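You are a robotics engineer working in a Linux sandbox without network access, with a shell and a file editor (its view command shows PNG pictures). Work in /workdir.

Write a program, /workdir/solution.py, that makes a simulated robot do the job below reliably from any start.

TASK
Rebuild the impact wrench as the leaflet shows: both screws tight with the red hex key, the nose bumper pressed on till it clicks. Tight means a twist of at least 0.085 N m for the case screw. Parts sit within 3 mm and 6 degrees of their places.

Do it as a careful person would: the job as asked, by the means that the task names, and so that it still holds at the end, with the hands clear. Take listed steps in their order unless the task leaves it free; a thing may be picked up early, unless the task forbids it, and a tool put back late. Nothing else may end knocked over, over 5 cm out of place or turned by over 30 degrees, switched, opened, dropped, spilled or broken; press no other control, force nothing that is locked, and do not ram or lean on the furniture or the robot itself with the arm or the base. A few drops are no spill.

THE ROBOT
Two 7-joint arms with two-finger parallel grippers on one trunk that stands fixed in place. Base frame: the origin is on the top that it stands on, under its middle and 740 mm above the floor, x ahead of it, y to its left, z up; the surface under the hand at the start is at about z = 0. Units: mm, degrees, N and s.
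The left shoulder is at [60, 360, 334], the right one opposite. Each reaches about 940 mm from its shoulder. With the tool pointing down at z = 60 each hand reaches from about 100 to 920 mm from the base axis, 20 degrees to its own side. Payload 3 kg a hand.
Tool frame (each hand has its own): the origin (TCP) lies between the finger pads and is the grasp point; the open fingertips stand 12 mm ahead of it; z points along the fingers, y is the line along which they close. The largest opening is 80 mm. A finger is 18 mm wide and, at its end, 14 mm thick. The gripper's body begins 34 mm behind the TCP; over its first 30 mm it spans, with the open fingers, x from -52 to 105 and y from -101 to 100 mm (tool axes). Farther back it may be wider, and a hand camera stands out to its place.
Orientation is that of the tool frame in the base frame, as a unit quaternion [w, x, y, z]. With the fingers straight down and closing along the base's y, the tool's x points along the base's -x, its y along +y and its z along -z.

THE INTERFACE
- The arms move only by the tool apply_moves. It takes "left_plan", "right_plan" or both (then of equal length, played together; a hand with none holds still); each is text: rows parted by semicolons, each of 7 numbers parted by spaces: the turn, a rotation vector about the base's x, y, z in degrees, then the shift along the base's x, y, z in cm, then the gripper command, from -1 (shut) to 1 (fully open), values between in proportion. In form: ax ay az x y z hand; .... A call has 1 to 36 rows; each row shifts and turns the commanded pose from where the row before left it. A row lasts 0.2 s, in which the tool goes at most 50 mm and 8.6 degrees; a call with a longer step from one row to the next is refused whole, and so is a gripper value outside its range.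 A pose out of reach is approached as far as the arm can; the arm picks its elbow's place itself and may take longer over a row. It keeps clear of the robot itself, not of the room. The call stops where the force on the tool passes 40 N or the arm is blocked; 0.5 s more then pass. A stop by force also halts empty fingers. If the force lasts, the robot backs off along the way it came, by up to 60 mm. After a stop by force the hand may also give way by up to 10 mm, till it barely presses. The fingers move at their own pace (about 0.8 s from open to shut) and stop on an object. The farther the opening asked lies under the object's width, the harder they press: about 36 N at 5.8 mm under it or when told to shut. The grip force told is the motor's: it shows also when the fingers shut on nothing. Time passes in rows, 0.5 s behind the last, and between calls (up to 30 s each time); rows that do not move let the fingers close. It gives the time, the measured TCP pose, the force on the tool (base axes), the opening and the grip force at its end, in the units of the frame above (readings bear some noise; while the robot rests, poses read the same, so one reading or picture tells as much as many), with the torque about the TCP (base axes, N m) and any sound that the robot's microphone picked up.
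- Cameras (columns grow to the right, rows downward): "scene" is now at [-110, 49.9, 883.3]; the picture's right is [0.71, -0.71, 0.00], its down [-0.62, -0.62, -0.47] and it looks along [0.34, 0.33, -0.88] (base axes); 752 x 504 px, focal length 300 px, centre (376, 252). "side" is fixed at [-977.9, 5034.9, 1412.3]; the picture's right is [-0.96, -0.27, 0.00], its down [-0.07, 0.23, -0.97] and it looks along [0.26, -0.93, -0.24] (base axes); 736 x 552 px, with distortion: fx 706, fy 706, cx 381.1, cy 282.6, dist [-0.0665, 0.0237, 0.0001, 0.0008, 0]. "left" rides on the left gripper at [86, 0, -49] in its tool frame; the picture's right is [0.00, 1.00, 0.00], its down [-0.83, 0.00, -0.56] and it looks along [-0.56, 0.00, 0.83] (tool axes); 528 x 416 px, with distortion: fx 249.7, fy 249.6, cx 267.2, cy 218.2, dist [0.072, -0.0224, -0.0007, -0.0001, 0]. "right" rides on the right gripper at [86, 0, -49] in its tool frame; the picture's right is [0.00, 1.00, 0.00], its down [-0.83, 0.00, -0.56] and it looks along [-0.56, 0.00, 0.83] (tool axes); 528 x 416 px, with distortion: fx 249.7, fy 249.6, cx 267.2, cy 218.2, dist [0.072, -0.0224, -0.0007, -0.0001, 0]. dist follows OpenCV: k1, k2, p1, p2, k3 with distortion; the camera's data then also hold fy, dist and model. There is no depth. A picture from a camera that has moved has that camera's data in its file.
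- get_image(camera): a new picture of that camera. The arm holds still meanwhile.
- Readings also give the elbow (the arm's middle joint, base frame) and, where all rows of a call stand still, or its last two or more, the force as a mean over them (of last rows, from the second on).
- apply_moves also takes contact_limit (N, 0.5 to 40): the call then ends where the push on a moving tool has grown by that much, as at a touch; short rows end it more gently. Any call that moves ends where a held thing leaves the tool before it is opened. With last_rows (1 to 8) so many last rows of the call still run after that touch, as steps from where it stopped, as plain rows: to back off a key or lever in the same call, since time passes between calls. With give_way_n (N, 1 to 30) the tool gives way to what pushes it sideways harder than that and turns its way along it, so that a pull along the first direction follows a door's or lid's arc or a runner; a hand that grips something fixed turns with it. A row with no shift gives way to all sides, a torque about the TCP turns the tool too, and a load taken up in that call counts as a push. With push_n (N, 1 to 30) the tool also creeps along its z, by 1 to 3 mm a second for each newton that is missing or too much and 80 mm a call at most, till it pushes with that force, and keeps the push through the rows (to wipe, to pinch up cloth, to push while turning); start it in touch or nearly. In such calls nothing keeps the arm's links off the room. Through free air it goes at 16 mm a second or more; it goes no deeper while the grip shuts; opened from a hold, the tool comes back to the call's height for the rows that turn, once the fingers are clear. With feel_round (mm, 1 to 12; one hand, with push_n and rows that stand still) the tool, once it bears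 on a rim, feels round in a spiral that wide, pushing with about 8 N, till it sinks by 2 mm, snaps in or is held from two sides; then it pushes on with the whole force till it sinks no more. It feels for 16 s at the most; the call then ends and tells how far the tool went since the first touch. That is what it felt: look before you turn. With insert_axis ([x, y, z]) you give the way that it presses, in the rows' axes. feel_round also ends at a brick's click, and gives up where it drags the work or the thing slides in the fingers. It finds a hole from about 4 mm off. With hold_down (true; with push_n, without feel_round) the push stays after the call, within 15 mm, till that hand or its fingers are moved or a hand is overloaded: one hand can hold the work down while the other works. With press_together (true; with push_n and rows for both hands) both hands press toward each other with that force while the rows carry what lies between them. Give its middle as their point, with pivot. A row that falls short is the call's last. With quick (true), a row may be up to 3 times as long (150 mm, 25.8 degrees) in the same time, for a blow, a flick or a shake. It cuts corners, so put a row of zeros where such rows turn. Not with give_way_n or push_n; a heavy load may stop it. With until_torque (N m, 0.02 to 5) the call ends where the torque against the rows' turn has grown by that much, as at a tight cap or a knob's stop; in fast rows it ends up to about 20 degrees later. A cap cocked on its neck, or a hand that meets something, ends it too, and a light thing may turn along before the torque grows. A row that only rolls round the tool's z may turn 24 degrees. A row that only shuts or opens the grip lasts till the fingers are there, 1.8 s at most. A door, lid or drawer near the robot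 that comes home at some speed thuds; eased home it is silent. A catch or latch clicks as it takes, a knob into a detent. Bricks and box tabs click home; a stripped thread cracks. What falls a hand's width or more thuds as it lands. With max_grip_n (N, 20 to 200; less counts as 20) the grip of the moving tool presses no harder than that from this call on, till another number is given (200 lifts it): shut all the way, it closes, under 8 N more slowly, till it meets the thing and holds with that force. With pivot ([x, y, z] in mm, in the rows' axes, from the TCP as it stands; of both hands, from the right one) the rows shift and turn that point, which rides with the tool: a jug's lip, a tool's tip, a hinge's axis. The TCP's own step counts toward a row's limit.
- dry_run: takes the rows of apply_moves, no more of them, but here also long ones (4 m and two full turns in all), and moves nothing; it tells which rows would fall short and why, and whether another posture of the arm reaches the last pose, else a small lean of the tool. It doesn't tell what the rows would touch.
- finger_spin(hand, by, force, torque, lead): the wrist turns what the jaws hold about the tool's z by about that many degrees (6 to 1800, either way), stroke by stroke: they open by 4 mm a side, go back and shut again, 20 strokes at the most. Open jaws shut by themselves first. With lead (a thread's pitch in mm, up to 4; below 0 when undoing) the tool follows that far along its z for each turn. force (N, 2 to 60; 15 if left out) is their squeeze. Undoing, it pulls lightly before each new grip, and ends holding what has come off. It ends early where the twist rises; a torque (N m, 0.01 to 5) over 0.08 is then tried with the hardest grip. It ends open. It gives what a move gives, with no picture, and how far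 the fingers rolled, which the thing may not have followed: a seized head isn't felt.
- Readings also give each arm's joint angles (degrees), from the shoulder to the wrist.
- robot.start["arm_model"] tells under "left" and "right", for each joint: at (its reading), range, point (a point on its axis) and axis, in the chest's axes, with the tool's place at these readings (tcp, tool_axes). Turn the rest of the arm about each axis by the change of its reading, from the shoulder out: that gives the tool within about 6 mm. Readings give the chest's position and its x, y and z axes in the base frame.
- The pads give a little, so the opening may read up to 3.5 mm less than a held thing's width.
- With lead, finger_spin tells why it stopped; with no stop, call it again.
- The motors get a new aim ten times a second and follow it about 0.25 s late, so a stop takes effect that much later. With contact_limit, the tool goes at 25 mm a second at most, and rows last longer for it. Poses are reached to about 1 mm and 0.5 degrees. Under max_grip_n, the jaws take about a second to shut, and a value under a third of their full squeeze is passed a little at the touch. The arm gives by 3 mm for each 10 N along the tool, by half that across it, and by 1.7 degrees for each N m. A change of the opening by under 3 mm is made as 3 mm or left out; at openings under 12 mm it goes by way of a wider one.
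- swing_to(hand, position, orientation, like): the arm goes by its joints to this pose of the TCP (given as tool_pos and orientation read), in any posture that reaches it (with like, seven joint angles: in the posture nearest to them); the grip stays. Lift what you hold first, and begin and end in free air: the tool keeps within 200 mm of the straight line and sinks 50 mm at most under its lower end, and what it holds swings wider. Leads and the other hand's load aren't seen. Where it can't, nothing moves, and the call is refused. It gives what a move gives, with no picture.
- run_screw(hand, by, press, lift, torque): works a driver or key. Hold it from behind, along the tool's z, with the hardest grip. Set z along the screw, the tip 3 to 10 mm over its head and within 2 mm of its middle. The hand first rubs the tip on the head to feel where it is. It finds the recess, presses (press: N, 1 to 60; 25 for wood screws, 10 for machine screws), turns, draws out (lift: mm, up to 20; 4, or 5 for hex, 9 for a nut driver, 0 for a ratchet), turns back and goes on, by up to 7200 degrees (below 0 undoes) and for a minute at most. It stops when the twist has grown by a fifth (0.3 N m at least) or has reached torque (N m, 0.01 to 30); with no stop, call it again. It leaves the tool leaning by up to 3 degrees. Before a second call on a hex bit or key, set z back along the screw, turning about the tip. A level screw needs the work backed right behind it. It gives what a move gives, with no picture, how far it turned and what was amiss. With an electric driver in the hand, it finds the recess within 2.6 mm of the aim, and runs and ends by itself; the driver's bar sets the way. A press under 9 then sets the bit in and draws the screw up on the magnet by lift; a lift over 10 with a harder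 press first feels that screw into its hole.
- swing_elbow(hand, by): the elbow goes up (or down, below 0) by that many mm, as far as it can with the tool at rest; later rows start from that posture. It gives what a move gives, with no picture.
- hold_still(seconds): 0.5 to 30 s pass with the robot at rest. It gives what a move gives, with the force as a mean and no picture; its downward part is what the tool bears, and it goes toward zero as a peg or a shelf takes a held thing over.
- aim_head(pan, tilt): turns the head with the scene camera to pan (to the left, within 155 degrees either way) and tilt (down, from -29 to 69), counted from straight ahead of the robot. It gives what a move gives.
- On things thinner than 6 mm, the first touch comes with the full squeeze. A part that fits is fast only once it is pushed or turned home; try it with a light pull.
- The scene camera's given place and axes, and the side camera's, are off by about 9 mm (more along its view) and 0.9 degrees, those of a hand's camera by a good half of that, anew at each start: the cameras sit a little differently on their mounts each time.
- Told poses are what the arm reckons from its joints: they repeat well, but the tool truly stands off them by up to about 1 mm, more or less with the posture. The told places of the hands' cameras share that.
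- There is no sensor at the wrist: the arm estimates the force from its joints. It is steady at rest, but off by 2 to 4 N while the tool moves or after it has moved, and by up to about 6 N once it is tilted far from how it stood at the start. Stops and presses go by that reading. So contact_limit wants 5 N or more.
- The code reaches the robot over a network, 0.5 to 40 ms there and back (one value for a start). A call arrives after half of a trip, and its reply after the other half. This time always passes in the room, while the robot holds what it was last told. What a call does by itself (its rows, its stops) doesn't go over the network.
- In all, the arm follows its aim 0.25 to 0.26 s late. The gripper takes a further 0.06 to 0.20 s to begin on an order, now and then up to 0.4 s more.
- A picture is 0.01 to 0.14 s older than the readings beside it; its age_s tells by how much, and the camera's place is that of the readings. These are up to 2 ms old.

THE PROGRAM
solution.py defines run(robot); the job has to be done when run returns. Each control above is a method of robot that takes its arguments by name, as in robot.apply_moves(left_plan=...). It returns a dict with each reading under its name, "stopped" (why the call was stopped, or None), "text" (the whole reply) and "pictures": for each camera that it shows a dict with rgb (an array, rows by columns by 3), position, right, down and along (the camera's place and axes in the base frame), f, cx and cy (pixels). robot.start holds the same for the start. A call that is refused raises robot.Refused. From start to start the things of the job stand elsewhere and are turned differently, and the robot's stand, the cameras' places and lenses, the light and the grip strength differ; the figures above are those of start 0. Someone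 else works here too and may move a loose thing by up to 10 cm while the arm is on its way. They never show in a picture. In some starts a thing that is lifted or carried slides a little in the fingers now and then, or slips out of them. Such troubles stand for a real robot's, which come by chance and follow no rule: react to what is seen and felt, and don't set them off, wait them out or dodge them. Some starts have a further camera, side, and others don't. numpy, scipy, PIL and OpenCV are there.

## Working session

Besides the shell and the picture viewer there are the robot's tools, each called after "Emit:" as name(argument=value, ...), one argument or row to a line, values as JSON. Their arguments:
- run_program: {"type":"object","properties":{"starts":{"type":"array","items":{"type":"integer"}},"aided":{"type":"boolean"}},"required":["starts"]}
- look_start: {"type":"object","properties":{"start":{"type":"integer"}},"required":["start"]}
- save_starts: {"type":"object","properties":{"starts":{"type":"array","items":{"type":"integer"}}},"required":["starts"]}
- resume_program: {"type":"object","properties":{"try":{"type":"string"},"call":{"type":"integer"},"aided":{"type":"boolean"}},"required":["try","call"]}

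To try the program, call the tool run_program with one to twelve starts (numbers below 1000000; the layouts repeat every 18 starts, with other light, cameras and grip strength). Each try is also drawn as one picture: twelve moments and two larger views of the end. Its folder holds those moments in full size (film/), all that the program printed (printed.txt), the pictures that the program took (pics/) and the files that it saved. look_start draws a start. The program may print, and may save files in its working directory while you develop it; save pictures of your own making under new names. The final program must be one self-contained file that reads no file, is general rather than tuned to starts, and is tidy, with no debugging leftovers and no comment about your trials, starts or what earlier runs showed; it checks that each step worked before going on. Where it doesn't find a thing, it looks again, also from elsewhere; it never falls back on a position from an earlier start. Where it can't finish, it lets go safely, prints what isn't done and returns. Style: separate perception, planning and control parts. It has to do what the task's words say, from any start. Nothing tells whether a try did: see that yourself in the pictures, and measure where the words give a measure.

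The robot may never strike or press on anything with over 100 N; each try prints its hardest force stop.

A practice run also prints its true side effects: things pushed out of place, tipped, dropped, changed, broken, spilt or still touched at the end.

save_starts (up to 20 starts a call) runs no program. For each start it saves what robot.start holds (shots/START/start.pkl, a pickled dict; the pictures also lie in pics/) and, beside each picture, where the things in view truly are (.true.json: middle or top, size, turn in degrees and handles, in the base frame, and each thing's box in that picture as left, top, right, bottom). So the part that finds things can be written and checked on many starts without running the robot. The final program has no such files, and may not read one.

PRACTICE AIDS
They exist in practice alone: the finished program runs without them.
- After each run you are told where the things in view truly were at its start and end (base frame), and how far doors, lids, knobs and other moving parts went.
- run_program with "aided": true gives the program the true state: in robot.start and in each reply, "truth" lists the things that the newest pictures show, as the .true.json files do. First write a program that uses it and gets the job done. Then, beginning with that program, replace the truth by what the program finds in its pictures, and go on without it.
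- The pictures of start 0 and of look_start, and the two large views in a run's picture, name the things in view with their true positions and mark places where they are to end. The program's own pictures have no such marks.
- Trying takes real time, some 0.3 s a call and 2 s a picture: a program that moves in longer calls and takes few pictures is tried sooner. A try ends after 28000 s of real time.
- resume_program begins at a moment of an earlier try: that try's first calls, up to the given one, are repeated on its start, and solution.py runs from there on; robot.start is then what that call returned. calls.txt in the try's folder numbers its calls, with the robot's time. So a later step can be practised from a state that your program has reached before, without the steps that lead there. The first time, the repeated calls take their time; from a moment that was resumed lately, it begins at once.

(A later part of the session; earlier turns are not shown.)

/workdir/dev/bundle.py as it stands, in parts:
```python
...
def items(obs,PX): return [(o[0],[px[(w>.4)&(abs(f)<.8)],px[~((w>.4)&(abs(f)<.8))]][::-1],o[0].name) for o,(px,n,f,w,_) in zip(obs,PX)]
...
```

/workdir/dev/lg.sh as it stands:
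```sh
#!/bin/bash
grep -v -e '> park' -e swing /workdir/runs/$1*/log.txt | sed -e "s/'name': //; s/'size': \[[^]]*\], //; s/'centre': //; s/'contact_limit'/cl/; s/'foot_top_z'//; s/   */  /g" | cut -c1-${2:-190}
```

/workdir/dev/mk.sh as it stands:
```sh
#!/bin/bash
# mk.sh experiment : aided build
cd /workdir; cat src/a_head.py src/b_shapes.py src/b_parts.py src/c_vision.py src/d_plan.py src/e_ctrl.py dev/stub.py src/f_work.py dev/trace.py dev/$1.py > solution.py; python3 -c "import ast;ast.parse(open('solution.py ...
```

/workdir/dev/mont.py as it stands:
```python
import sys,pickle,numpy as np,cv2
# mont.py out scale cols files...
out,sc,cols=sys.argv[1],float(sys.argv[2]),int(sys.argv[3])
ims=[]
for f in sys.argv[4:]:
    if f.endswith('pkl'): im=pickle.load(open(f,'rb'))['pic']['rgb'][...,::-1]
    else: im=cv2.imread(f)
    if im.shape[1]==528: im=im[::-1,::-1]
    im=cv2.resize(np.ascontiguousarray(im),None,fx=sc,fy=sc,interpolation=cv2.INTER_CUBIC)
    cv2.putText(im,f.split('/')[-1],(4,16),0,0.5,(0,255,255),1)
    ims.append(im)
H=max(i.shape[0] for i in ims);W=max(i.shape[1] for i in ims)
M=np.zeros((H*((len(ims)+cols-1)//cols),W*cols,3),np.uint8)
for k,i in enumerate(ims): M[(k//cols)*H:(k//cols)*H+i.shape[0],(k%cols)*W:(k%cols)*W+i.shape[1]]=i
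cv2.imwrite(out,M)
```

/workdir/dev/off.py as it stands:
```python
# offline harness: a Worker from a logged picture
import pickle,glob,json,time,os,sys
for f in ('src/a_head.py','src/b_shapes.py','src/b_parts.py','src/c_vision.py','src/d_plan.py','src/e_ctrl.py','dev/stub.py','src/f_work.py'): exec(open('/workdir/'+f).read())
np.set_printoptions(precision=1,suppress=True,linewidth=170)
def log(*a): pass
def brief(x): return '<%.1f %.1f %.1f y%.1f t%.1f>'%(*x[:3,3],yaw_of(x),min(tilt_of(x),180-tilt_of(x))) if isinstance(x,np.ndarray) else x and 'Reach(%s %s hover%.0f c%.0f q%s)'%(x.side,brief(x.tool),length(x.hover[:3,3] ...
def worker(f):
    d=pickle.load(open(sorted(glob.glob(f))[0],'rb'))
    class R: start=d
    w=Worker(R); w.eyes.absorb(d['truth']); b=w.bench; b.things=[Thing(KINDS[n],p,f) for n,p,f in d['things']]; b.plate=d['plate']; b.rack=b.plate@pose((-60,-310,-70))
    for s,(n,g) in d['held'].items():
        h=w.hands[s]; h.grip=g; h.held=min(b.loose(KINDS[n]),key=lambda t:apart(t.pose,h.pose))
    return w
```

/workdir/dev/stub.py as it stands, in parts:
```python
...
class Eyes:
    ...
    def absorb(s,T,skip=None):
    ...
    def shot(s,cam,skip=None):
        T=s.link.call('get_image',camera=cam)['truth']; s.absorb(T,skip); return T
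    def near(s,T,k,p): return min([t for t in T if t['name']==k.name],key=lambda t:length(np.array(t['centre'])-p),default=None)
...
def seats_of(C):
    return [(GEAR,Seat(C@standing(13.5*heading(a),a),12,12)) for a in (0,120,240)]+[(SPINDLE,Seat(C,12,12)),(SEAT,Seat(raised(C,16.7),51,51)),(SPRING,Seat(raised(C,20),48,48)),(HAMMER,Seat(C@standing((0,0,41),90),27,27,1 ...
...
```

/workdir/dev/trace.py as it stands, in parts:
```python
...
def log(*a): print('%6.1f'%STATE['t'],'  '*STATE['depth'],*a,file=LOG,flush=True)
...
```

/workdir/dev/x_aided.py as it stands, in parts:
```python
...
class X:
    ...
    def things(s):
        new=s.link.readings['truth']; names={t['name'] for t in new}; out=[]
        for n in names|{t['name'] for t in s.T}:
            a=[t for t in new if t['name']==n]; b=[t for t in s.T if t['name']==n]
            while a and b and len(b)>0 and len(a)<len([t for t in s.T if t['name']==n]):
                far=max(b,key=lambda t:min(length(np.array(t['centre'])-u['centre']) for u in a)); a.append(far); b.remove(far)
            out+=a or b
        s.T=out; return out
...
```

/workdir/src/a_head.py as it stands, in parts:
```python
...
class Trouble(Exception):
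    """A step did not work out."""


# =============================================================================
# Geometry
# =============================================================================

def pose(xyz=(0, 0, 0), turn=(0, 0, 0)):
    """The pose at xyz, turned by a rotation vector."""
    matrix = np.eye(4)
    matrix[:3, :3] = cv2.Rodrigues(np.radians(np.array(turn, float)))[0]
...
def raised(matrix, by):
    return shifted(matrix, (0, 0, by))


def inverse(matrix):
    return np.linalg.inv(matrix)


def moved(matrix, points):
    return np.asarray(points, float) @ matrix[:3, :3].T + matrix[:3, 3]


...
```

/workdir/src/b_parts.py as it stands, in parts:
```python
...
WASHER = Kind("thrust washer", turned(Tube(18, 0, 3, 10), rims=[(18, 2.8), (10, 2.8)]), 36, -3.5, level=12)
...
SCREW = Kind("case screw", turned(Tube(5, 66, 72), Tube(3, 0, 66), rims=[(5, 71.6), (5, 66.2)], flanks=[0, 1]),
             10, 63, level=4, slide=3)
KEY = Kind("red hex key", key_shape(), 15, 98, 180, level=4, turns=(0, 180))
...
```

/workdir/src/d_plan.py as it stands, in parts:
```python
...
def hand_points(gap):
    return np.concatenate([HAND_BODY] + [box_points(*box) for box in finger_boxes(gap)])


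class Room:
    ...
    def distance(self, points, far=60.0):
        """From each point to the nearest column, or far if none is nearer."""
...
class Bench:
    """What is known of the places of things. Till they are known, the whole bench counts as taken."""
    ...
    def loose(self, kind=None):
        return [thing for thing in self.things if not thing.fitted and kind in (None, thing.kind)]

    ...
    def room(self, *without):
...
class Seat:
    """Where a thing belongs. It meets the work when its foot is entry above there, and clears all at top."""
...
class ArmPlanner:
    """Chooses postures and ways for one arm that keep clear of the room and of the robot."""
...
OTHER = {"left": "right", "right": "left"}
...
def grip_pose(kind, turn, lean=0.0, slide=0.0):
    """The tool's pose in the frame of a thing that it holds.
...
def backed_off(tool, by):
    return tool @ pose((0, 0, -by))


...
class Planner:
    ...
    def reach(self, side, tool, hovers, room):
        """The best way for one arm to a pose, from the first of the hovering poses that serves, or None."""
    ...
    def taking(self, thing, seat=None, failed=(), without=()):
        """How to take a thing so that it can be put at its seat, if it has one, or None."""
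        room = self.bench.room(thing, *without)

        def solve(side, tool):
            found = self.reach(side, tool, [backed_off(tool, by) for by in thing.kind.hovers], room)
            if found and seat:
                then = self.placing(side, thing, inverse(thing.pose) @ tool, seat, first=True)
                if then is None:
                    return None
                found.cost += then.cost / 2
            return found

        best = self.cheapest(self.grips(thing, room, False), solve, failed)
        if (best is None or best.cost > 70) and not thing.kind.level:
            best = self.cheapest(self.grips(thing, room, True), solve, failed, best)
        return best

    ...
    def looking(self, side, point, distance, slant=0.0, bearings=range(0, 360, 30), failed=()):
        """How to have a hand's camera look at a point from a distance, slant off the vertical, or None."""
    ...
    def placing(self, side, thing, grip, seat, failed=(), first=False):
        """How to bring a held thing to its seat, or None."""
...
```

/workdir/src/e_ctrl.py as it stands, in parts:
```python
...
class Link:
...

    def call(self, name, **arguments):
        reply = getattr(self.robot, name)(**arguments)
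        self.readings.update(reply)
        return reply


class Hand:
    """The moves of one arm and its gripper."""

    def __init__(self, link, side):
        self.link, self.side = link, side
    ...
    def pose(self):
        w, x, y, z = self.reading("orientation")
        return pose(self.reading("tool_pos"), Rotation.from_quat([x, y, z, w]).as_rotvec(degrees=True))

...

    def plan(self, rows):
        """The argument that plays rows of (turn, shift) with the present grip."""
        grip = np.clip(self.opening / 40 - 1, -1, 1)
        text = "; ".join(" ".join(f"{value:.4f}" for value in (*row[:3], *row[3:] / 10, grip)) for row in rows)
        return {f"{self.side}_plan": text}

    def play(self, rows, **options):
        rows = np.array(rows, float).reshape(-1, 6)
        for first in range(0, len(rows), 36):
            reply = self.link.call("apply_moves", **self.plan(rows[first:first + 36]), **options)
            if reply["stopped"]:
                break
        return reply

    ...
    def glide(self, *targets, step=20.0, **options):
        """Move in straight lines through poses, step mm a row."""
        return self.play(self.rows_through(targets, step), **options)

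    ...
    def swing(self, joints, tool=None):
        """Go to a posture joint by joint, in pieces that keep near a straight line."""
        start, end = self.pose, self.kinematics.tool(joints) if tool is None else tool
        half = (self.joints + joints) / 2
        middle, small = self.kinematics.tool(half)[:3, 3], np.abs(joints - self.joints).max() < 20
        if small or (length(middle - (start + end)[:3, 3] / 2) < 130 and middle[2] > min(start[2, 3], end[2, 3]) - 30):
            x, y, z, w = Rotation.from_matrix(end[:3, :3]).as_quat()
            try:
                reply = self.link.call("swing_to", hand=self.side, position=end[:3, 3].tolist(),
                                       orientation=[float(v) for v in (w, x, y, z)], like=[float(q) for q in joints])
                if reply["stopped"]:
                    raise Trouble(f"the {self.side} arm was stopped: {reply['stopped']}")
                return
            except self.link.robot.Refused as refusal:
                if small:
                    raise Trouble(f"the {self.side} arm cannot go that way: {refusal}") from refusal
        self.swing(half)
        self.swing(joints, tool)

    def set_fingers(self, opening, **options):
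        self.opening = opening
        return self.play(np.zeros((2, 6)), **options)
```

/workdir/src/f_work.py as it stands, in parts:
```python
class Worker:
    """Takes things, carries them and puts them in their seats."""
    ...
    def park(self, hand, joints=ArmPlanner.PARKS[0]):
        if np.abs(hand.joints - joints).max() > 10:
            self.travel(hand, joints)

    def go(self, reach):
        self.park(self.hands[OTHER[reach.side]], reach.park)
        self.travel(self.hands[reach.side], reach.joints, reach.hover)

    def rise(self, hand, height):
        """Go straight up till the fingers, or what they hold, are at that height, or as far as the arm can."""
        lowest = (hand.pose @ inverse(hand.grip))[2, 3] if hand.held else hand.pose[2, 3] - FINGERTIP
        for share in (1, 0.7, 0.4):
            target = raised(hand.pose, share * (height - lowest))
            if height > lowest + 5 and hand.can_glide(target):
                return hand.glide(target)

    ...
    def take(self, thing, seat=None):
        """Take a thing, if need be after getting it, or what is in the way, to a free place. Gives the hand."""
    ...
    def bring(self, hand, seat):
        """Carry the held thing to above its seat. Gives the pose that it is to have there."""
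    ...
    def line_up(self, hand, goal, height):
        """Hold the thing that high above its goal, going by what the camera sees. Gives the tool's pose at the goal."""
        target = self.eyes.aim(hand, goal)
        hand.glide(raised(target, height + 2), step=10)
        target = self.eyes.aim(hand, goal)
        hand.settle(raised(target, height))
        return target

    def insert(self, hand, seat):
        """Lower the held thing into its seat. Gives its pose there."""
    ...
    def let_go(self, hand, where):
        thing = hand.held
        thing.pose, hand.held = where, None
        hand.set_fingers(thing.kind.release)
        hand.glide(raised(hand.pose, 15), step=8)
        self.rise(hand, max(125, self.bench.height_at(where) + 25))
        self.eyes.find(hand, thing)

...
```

Emit:
run_program(
  starts=[29,30,33],
  aided=true,
)

```text
start 29: the program ran to its end; ended at 335 s after 258 calls; force stops 0; side effects: none; picture: runs/023_start29/film.png
truly, at the start (base frame, mm): planet gear middle [179.0, 88.0, 5.0], turned -167.0 degrees; planet gear middle [374.0, 430.0, 5.0], turned 151.0 degrees; planet gear middle [419.0, 537.0, 5.0], turned -86.0 degrees; ring gear spindle middle [233.0, 499.0, 34.0], turned 161.0 degrees; spring seat middle [540.0, 426.0, 6.0], turned -71.0 degrees; hammer spring middle [442.0, 413.0, 11.0], turned -170.0 degrees; striking hammer middle [236.0, 314.0, 13.0], turned 144.0 degrees; square drive anvil middle [317.0, 337.0, 25.0], turned 120.0 degrees; thrust washer middle [290.0, 75.0, 14.0], turned -90.0 degrees; hammer case middle [373.0, -26.0, 46.0], turned -123.0 degrees; case screw middle [225.0, 15.0, 40.0], turned -90.0 degrees; case screw middle [225.0, -35.0, 40.0],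 turned -90.0 degrees; nose bumper middle [137.0, -58.0, 6.0], turned -41.0 degrees; leaflet middle [599.0, 152.0, 133.0], turned -88.0 degrees; red hex key middle [225.0, -110.0, 62.0], turned 0.0 degrees
truly, at the end (base frame, mm): planet gear middle [299.0, 200.0, 75.0], turned -152.0 degrees; planet gear middle [278.0, 212.0, 75.0], turned 61.0 degrees; ring gear spindle middle [285.0, 200.0, 104.0], turned 61.0 degrees; hammer spring middle [286.0, 199.0, 100.0], turned -158.0 degrees; striking hammer middle [285.0, 200.0, 125.0], turned 90.0 degrees; square drive anvil middle [308.0, 311.0, 25.0], turned 113.0 degrees; thrust washer middle [290.0, 75.0, 14.0], turned -90.0 degrees; hammer case middle [373.0, -26.0, 46.0], turned -123.0 degrees; case screw middle [225.0, 15.0, 40.0], turned -90.0 degrees; case screw middle [225.0, -35.0, 40.0], turned -90.0 degrees; nose bumper middle [137.0, -58.0, 6.0], turned -41.0 degrees; red hex key middle [225.0, -110.0, 62.0], turned 0.0 degrees; leaflet middle [599.0, 152.0, 133.0], turned -88.0 degrees
DROP square drive anvil
TROUBLE drop

start 30: the program ran to its end; ended at 186 s after 174 calls; force stops 0; side effects: none; picture: runs/023_start30/film.png
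truly, at the start (base frame, mm): planet gear middle [371.0, -75.0, 5.0], turned 157.0 degrees; planet gear middle [350.0, -134.0, 5.0], turned 44.0 degrees; planet gear middle [375.0, 148.0, 5.0], turned 106.0 degrees; ring gear spindle middle [198.0, -78.0, 34.0], turned 4.0 degrees; spring seat middle [293.0, 128.0, 6.0], turned -9.0 degrees; hammer spring middle [219.0, 326.0, 11.0], turned 53.0 degrees; striking hammer middle [380.0, 234.0, 13.0], turned -13.0 degrees; square drive anvil middle [214.0, 97.0, 25.0], turned -147.0 degrees; thrust washer middle [290.0, -125.0, 14.0], turned -90.0 degrees; hammer case middle [468.0, -111.0, 46.0], turned -143.0 degrees; nose bumper middle [96.0, 60.0, 6.0], turned 1.0 degrees; leaflet middle [657.0, -7.0, 133.0], turned -95.0 degrees; red hex key middle [225.0, -310.0, 62.0], turned 0.0 degrees
truly, at the end (base frame, mm): planet gear middle [298.0, 0.0, 75.0], turned -143.0 degrees; planet gear middle [278.0, 12.0, 75.0], turned -17.0 degrees; planet gear middle [278.0, -11.0, 75.0], turned 31.0 degrees; ring gear spindle middle [285.0, 1.0, 104.0], turned -70.0 degrees; spring seat middle [294.0, 127.0, 6.0], turned -6.0 degrees; hammer spring middle [219.0, 326.0, 11.0], turned 53.0 degrees; striking hammer middle [380.0, 234.0, 13.0], turned -13.0 degrees; square drive anvil middle [214.0, 97.0, 25.0], turned -147.0 degrees; thrust washer middle [290.0, -125.0, 14.0], turned -90.0 degrees; hammer case middle [410.0, -270.0, 46.0], turned -75.0 degrees; case screw middle [225.0, -235.0, 40.0], turned -90.0 degrees; nose bumper middle [96.0, 60.0, 6.0], turned 1.0 degrees; cross plate middle [235.0, 1144.0, 29.0], turned -90.0 degrees; leaflet middle [657.0, -7.0, 133.0], turned -95.0 degrees; cross plate middle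 [235.0, 1188.0, 29.0], turned -90.0 degrees; cross plate middle [235.0, 1232.0, 29.0], turned -90.0 degrees
DROP spring seat
TROUBLE drop

start 33: the program ran to its end; ended at 385 s after 327 calls; force stops 0; side effects: none; picture: runs/023_start33/film.png
truly, at the start (base frame, mm): planet gear middle [164.0, 170.0, 5.0], turned 9.0 degrees; planet gear middle [527.0, -54.0, 5.0], turned 62.0 degrees; planet gear middle [286.0, 190.0, 5.0], turned -177.0 degrees; ring gear spindle middle [193.0, -236.0, 35.0], turned -10.0 degrees; spring seat middle [513.0, 134.0, 6.0], turned 171.0 degrees; hammer spring middle [195.0, 57.0, 11.0], turned -115.0 degrees; striking hammer middle [366.0, 66.0, 13.0], turned -76.0 degrees; square drive anvil middle [447.0, 50.0, 25.0], turned -8.0 degrees; thrust washer middle [290.0, -225.0, 14.0], turned -90.0 degrees; hammer case middle [155.0, -111.0, 46.0], turned 70.0 degrees; case screw middle [225.0, -285.0, 40.0], turned -90.0 degrees; case screw middle [225.0, -335.0, 40.0], turned -90.0 degrees; nose bumper middle [352.0, -245.0, 6.0], turned -119.0 degrees; leaflet middle [660.0, -168.0, 133.0], turned -90.0 degrees; red hex key middle [225.0, -410.0, 62.0], turned 0.0 degrees
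truly, at the end (base frame, mm): planet gear middle [278.0, -112.0, 75.0], turned -51.0 degrees; planet gear middle [278.0, -88.0, 75.0], turned 108.0 degrees; ring gear spindle middle [285.0, -100.0, 104.0], turned 95.0 degrees; spring seat middle [285.0, -100.0, 92.0], turned -160.0 degrees; hammer spring middle [286.0, -101.0, 100.0], turned -175.0 degrees; striking hammer middle [284.0, -100.0, 125.0], turned -90.0 degrees; square drive anvil middle [285.0, -100.0, 155.0], turned 89.0 degrees; thrust washer middle [285.0, -100.0, 140.0], turned 15.0 degrees; hammer case middle [284.0, -101.0, 116.0], turned 89.0 degrees; case screw middle [285.0, -59.0, 105.0], turned -46.0 degrees; case screw middle [225.0, -335.0, 40.0], turned -90.0 degrees; nose bumper middle [352.0, -245.0, 6.0], turned -119.0 degrees; red hex key middle [225.0, -410.0, 62.0], turned 0.0 degrees; leaflet middle [660.0, -168.0, 133.0], turned -90.0 degrees
TROUBLE there is no room for the hand
```

```bash
cd /workdir; for s in 29 30; do bash dev/lg.sh 023_start$s 170 | grep -v -e '^left' -e '^right' -e '^chest' -e '^head' | tail -22; echo ------; done;  bash dev/lg.sh 023_start33 200 | tail -8; grep -h MOVED runs/023*/log.txt | cut -c1-150
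```

```text
 311.2  > find right anvil<317.0 337.0 0.0 y120.0 t0.0>
 311.2  truth {'square drive anvil', [317.0, 337.0, 25.0], 'yaw': 120.0, 'tilt': 0, : [0.0, 49.0]}
 313.8  #237 apply r <316.9 336.4 25.1 y119.8 t0.5> F [ 0.5 -0.8  0.8] gap 34.8 {cl: 8}  
 314.5  #238 apply r <316.6 337.7 26.4 y120.3 t0.1> F [0.6 0.1 0.2] gap 34.8  
 315.2  #239 apply r <317.8 336.9 26.2 y119.9 t0.3> F [1.  0.3 0.6] gap 34.8  
 316.4  #240 apply r <317.1 336.3 25.6 y120.0 t0.3> F [1.4 0.5 0.7] gap 19.0  
 316.4  > in_hand right
 316.4  truth {'square drive anvil', [317.0, 337.0, 25.0], 'yaw': 120.0, 'tilt': 0, : [0.0, 49.0]}
 317.3  #242 apply r <317.2 336.5 41.0 y119.9 t0.3> F [ 0.1 -0.2 -1. ] gap 19.0  
 319.0  #244 apply r <317.5 336.6 145.2 y119.9 t0.3> F [ 1.3 -0.5 -0.9] gap 19.0  
 319.0  < grasp True
 319.0  < take right
 319.0  > insert right seat<285.0 200.0 131.0 y90.0 t0.0>
 319.0  > bring right seat<285.0 200.0 131.0 y90.0 t0.0>
 326.6  < bring <285.0 200.0 131.0 y-90.0 t0.0>
 326.6  > aim right <285.0 200.0 131.0 y-90.0 t0.0>
 326.6  truth {'square drive anvil', [308.0, 311.0, 25.0], 'yaw': 113.0, 'tilt': 0, : [0.0, 49.0]} off [  23.2  110.9 -160.6]
 326.6  < aim <233.9 126.6 285.5 y-112.9 t0.3>
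 330.2  #251 apply r <233.8 126.7 298.7 y-113.0 t0.5> F [ 0.9 -0.5  0.2] gap 0.0  
 330.2  DROP time: 330.2
 330.2  MOVED anvil<317.0 337.0 0.0 y120.0 t0.0> {'square drive anvil', [308.0, 311.0, 25.0], 'yaw': 113.0, 'tilt': 0, : [0.0, 49.0]}
 334.4  #254 apply r <233.9 127.0 298.7 y-112.8 t0.5> F [ 1.1 -0.3  0. ] gap 80.0  
------
 163.6  > find right spindle<285.0 0.0 70.0 y-74.5 t0.0>
 163.6  truth {'ring gear spindle', [285.0, 1.0, 104.0], 'yaw': -70.0, 'tilt': 0, : [70.0, 138.0]}
 163.6  > fit spring seat seat<285.0 0.0 86.7 y-0.0 t0.0>
 163.6  > take seat<293.0 128.0 0.0 y-0.0 t0.0> seat<285.0 0.0 86.7 y-0.0 t0.0>
 163.6  > grasp seat<293.0 128.0 0.0 y-0.0 t0.0> Reach(right <293.0 128.0 18.5 y-135.0 t0.0> hover114 c36 q[  63.  17.  1.  129.  -1.  34. -160.])
 172.6  #155 apply r <292.3 128.2 131.9 y-135.1 t0.0> F [ 1.3 -0.8  1.1] gap 37.1  
 172.6  > find right seat<293.0 128.0 0.0 y-0.0 t0.0>
 172.6  truth {'spring seat', [293.0, 128.0, 6.0], 'yaw': -9.0, 'tilt': 0, : [0.0, 12.0]}
 173.9  #157 apply r <294.2 127.6 58.2 y-135.1 t0.1> F [0.  1.6 3.9] gap 37.1  
 173.9  > find right seat<293.0 128.0 0.0 y-0.0 t0.0>
 173.9  truth {'spring seat', [293.0, 128.0, 6.0], 'yaw': -9.0, 'tilt': 0, : [0.0, 12.0]}
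 176.1  #160 apply r <293.3 129.0 18.1 y-135.1 t0.1> F [0.  0.5 3.5] gap 37.1 {cl: 8}  
 176.8  #161 apply r <292.5 128.2 19.1 y-135.1 t0.0> F [0.5 0.7 1.9] gap 37.1  
 177.5  #162 apply r <293.4 127.8 18.2 y-134.6 t0.1> F [-0.2  0.7  1.7] gap 37.1  
 178.8  #163 apply r <293.4 127.8 18.3 y-134.6 t0.0> F [-0.1  0.8  1.7] gap 21.4  
 178.8  > in_hand right
 178.8  truth {'spring seat', [293.0, 128.0, 6.0], 'yaw': -9.0, 'tilt': 0, : [0.0, 12.0]}
 180.0  #165 apply r <293.2 127.6 33.4 y-134.6 t0.1> F [ 0.5 -1.1 -0.6] gap 0.0  stopped in row 2 (right hand): the held thing left the tool
 180.0  DROP time: 180.0
stopped in row 2 (right hand): the held thing left the tool; the commanded pose is now the measured one
 184.0  #168 apply r <293.1 127.6 33.2 y-134.6 t0.1> F [ 0.6 -1.1 -0.6] gap 80.0  
 186.4  #170 apply r <293.7 127.1 213.1 y-134.6 t0.0> F [0.6 1.1 0.2] gap 80.0  
------
 385.1  > find left screw<285.0 -59.0 69.0 y44.9 t0.0>
 385.1  truth {'case screw', [285.0, -59.0, 105.0], 'yaw': -46.0, 'tilt': 0, : [69.0, 141.0]}
 385.1  > fit case screw seat<285.0 -141.0 69.0 y-0.0 t0.0>
 385.1  > take screw<225.0 -335.0 4.0 y-0.0 t0.0> seat<285.0 -141.0 69.0 y-0.0 t0.0>
 385.1  > make_room screw<225.0 -335.0 4.0 y-0.0 t0.0> []
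 385.1  !! make_room Trouble('there is no room for the hand')
 385.1  !! take Trouble('there is no room for the hand')
 385.1  !! fit Trouble('there is no room for the hand')
 330.2  MOVED anvil<317.0 337.0 0.0 y120.0 t0.0> {'name': 'square drive anvil', 'centre': [308.0, 311.0, 25.0], 'size': [22.0, 47.0, 49.0], 'yaw': 113
```

```bash
cd /workdir; grep -A8 '#244' runs/023_start29/log.txt | cut -c1-260; tail -22 runs/023_start29/calls.txt | cut -c1-200; grep -h -e 'gap' runs/02[23]_start*/log.txt | grep -i -e heard -e thud -e slid | cut -c1-250 | head; grep -h 'off \[' runs/02[23]*/log.txt | sed -e "s/.*'name': //; s/, 'centre.*'yaw'//; s/, 'foot.*off//" | awk '{print}' | python3 -c "
import sys,re
for l in sys.stdin:
    v=[float(x) for x in re.search(r'\[(.*)\]',l).group(1).split()]; t=int(re.search(r'tilt.: (\d+)',l).group(1))
    if max(map(abs,v))>1.3 or t>1: print(l.strip())
"
```

```text
 319.0        #244 apply r <317.5 336.6 145.2 y119.9 t0.3> F [ 1.3 -0.5 -0.9] gap 19.0   
 319.0      < grasp True
 319.0    < take right
 319.0    > insert right seat<285.0 200.0 131.0 y90.0 t0.0>
 319.0      > bring right seat<285.0 200.0 131.0 y90.0 t0.0>
 319.0        > park left [  40.  -20. -120.  105.    0.   80.  -60.]
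 319.9        #245 swing r <317.0 336.5 194.8 y119.9 t0.3> F [ 1.7  0.4 -1.1] gap 19.0  dq0 
 321.2        #246 swing r <307.4 297.8 195.8 y109.8 t0.7> F [0.6 0.2 1.2] gap 0.0  dq26 heard: thud | stopped (right hand): the held thing left the tool
 321.2        > park left [  40.  -20. -120.  105.    0.   80.  -60.]
232 313.8 s apply_moves
233 314.5 s apply_moves
234 315.2 s apply_moves
235 316.4 s apply_moves
236 316.4 s get_image
237 317.3 s apply_moves
238 317.3 s dry_run
239 319.0 s apply_moves
240 319.9 s swing_to
241 321.2 s swing_to
242 322.2 s swing_to
243 326.6 s swing_to
244 326.6 s dry_run
245 326.6 s get_image
246 330.2 s apply_moves
247 330.2 s get_image
248 332.7 s hold_still
249 334.4 s apply_moves
250 334.4 s get_image
251 334.5 s get_image
252 334.5 s get_image
253 334.5 s get_image
 321.2        #246 swing r <307.4 297.8 195.8 y109.8 t0.7> F [0.6 0.2 1.2] gap 0.0  dq26 heard: thud | stopped (right hand): the held thing left the tool
'spring seat': 129.0, 'tilt': 0 [-1.9  1.2 -0.7]
'square drive anvil': 113.0, 'tilt': 0 [  23.2  110.9 -160.6]
```

```bash
cd /workdir; ls runs/023_start33/*.pkl | tail -4; cat > dev/t16.py <<'E'
exec(open('/workdir/dev/off.py').read())
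w=worker(sorted(glob.glob('/workdir/runs/023_start33/*find_screw.pkl'))[-1]); P=w.planner; w.bench.loose(SCREW)[0].fitted=True; t=w.bench.loose(SCREW)[0]; seat=seats_of(w.bench.plate)[11][1]; room=w.bench.room(t)
print([ (t.kind.name[-5:],brief(t.pose)) for t in w.bench.things[9:]])
for slide in (3,0,-3):
  for turn in range(0,360,5):
    tool=t.pose@grip_pose(SCREW,turn,0,slide); pts=np.array([moved(x,hand_points(SCREW.opening)) for x in (tool,backed_off(tool,35))])
    a,b=room.distance(pts).min(),ArmPlanner.PEDESTALS.distance(pts).min()
    if a>0 and b>0 and slide==3: print(turn,slide,a.round(1),b.round(1),[brief(P.reach(s,tool,[backed_off(tool,by) for by in t.kind.hovers],room)) for s in OTHER])
E
python3 dev/t16.py; python3 dev/mont.py m.png 1.0 3 $(ls runs/023_start33/*.pkl | tail -3) $(ls runs/023_start33/*screw.pkl | head -3)
```

```text
runs/023_start33/0324_find_screw.pkl
runs/023_start33/0325_survey.pkl
runs/023_start33/0326_survey.pkl
runs/023_start33/0327_survey.pkl
[(' case', '<284.0 -101.0 70.0 y89.0 t0.0>'), ('screw', '<285.0 -59.0 69.0 y44.9 t0.0>'), ('screw', '<225.0 -335.0 4.0 y-0.0 t0.0>'), ('x key', '<225.0 -410.0 4.0 y-0.0 t0.0>'), ('umper', '<352.0 -245.0 0.0 y-0.0 t0.0>')]
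225 3 1.1 22.4 ['Reach(left <227.1 -332.9 79.0 y-135.0 t0.0> hover65 c10 q[ 55.  45.  28.  86. -23.  55. -46.])', 'Reach(right <227.1 -332.9 79.0 y-135.0 t0.0> hover65 c89 q[ 69. -21. -46. 169. 148. -30.   8.])']
230 3 5.7 13.5 ['Reach(left <226.9 -332.7 79.0 y-130.0 t0.0> hover65 c11 q[ 58.  44.  23.  86. -19.  54. -43.])', 'Reach(right <226.9 -332.7 79.0 y-130.0 t0.0> hover65 c90 q[ -51.  -21.   46.  169. -148.  -30.  -85.])']
235 3 12.1 5.0 ['Reach(left <226.7 -332.5 79.0 y-125.0 t0.0> hover65 c10 q[ 57.  44.  25.  86. -21.  55. -37.])', 'Reach(right <226.7 -332.5 79.0 y-125.0 t0.0> hover65 c90 q[ 70. -21. -47. 169. 148. -30.  -1.])']
```

View /workdir/m.png

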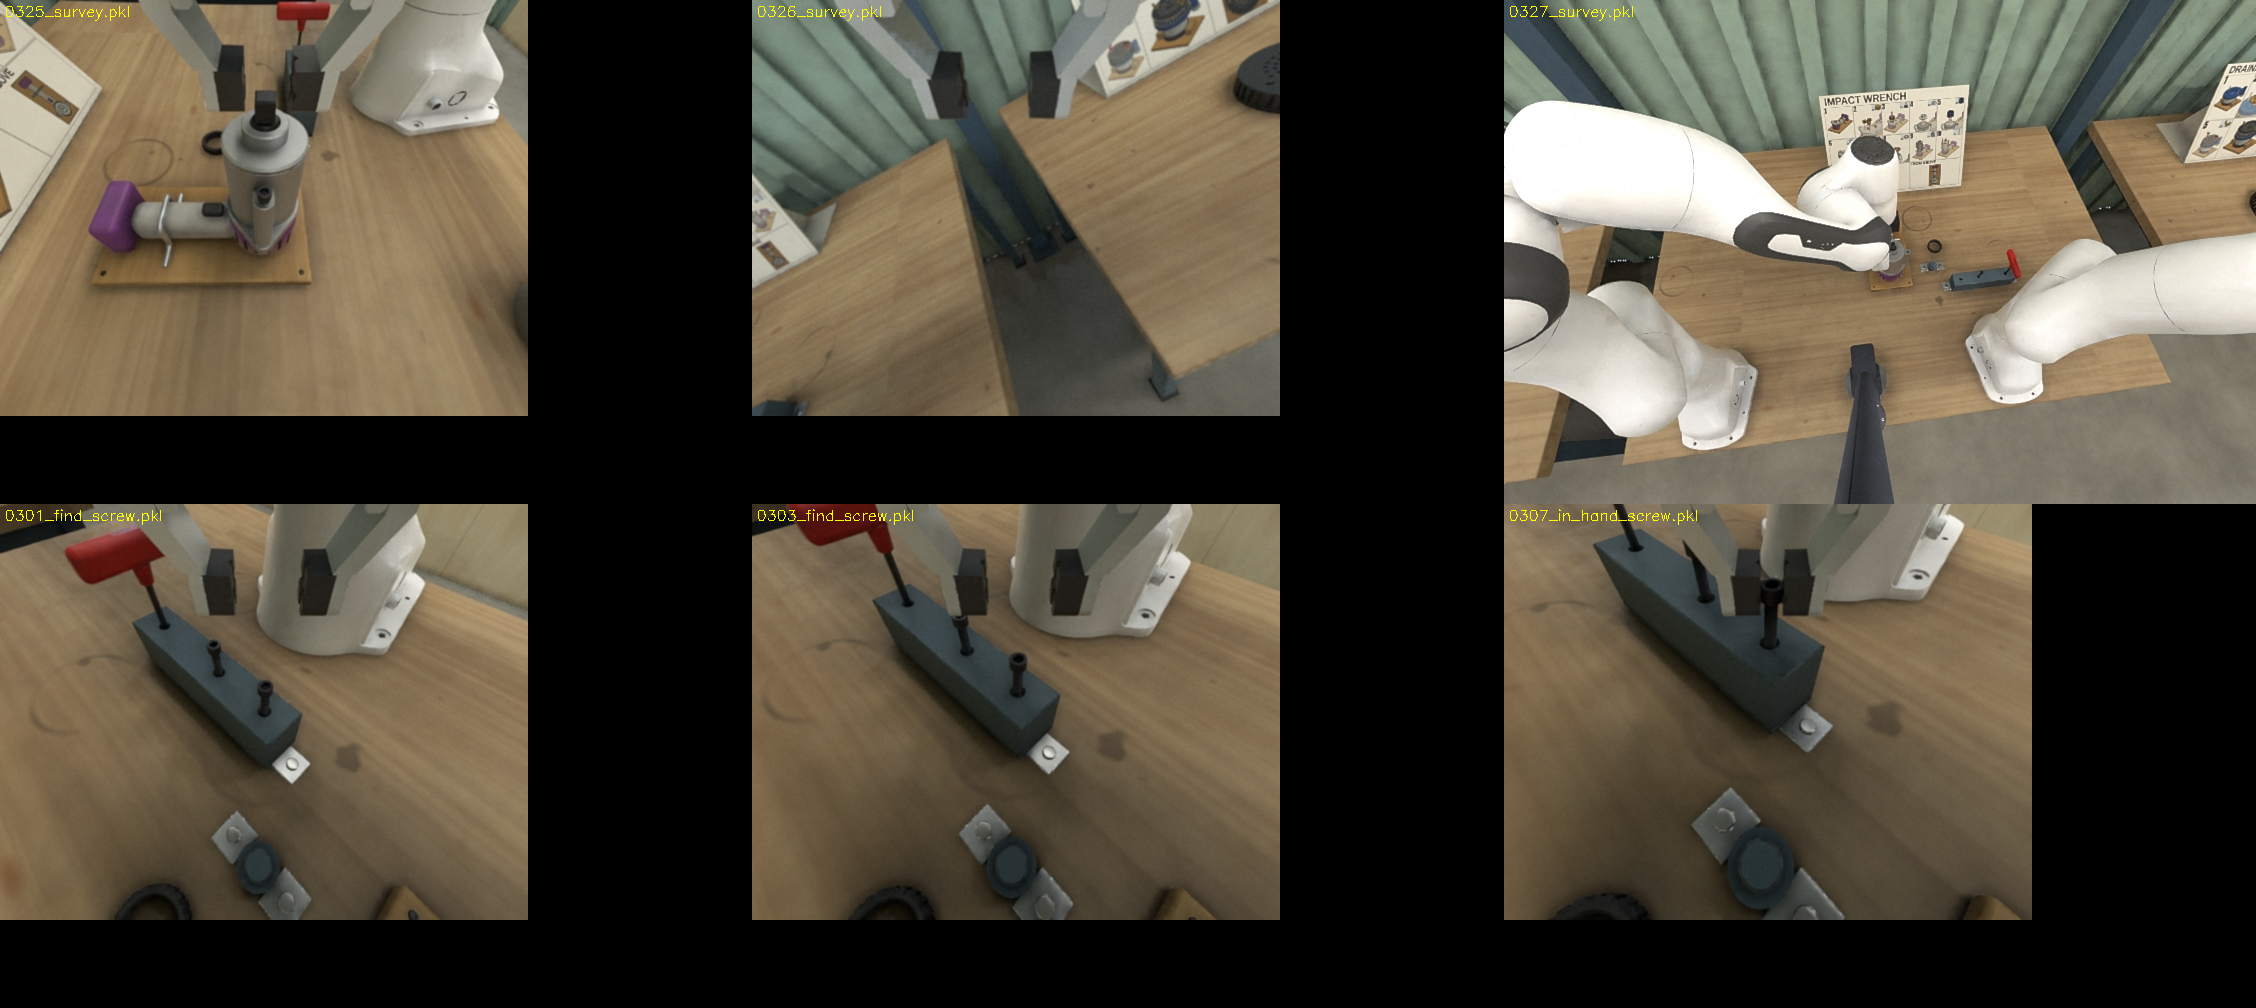

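```bash
cd /workdir; python3 - <<'E'
p='src/d_plan.py'; s=open(p).read()
s=s.replace("and not thing.kind.level:","and thing.kind not in (WASHER, KEY):")
open(p,'w').write(s)
p='src/a_head.py'; s=open(p).read()
s=s.replace('''    """A step did not work out."""
''','''    """A step did not work out."""


class Slip(Exception):
    """A thing has left the fingers of a hand."""

    def __init__(self, hand, thing):
        super().__init__(f"the {thing.kind.name} slipped out of the {hand.side} hand")
        self.hand, self.thing = hand, thing
''')
open(p,'w').write(s)
p='src/e_ctrl.py'; s=open(p).read()
s=s.replace('''    def plan(self, rows):''','''    def call(self, name, **arguments):
        """Make a move, and make sure afterwards that what was held is still there."""
        reply = self.link.call(name, **arguments)
        if self.held and (self.gap < self.held.kind.width - 5 or "left the tool" in (reply["stopped"] or "")):
            thing, self.held = self.held, None
            thing.pose = self.pose @ inverse(self.grip)
            raise Slip(self, thing)
        return reply

    def plan(self, rows):''')
s=s.replace('reply = self.link.call("apply_moves"','reply = self.call("apply_moves"')
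s=s.replace('''reply = self.link.call("swing_to", hand=self.side, position=end[:3, 3].tolist(),
                                       orientation''','''reply = self.call("swing_to", hand=self.side, position=end[:3, 3].tolist(),
                                  orientation''')
open(p,'w').write(s)
E
cat > dev/e15.py <<'E'
VIEWS=[('left',400,400),('left',390,100),('left',190,-60),('left',270,-330),('right',400,-280),('right',380,-20),('right',180,150),('right',280,400)]
def run(robot):
    w=Worker(robot); w.eyes.absorb(robot.start['truth']); known=w.bench; w.bench=w.planner.bench=Bench()
    STATE['extra']=lambda:dict(things=[(t.kind.name,t.pose.copy(),t.fitted) for t in known.things],held={s:(h.held.kind.name,h.grip.copy()) for s,h in w.hands.items() if h.held},plate=known.plate)
    for side,x,y in VIEWS:
        r=w.planner.looking(side,(x,y,0),340)
        w.go(r); STATE['tag']='survey'; w.eyes.shot(side)
    w.bench=w.planner.bench=known; log([brief(t) for t in w.bench.things])
    try: job(w)
    except Trouble as e:
        print('TROUBLE',e); STATE['tag']='end'
        for s in w.hands: w.eyes.shot(s)
        w.eyes.shot('scene')
def retry(w,f,*a):
    for i in range(4):
        try: return f(*a)
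        except Slip as s:
            h,t=s.hand,s.thing; at=t.pose.copy(); STATE['tag']='drop'; w.eyes.shot(h.side); w.rise(h,130); h.set_fingers(80)
            w.go(w.planner.looking(h.side,(*at[:2,3],0),340)); STATE['tag']='drop'; x=w.eyes.near(w.eyes.shot(h.side),t.kind,at[:3,3])
            print('SLIP t=%.0f'%STATE['t'],t.kind.name,brief(at),'->',x and (x['centre'],x['tilt']))
            if not x or x['tilt']>5 or x['foot_top_z'][0]>t.kind.level+1: raise Trouble('tipped')
def screws(w,S):
    key=w.bench.loose(KEY)[0]; h=None
    for k,seat in S[10:12]:
        head=Seat(raised(seat.pose,72),0,39)
        if h and not w.planner.placing(h.side,key,h.grip,head,first=True):
            w.let_go(h,w.insert(h,Seat(home,42,75,360))); h=None
        if h is None:
            h=w.take(key,head); home=key.pose
        goal=w.bring(h,head)
        for i in range(6):
            w.line_up(h,goal,4)
            r=h.call('run_screw',hand=h.side,by=4000,press=10,lift=5,torque=0.13)
            w.eyes.shot(h.side,key); log([(t['foot_top_z'],t['yaw'],t['tilt']) for t in w.link.readings['truth'] if 'screw' in t['name'] or 'key' in t['name']])
            h.glide(raised(h.pose,12),step=4)
            if r['stopped']: break
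        w.rise(h,200)
    w.let_go(h,w.insert(h,Seat(home,42,75,360)))
def bumper(w,k,seat):
    t=w.bench.loose(k)[0]; h=w.take(t,seat); goal=w.bring(h,seat); T=w.line_up(h,goal,seat.entry+3)
    h.glide(raised(T,-3),step=1.5,contact_limit=6)
    for f in (16,22,28):
        r=h.play(np.zeros((8,6)),push_n=f)
        if r.get('heard'): break
    print('bumper',f,r.get('heard'))
    w.let_go(h,goal)
def job(w):
    S=seats_of(w.bench.plate)
    for k,seat in S[:12]: retry(w,w.fit,k,seat)
    retry(w,screws,w,S); retry(w,bumper,w,*S[12])
    for h in w.hands.values(): w.park(h)
E
bash dev/mk.sh e15
```

```text
(no output)
```

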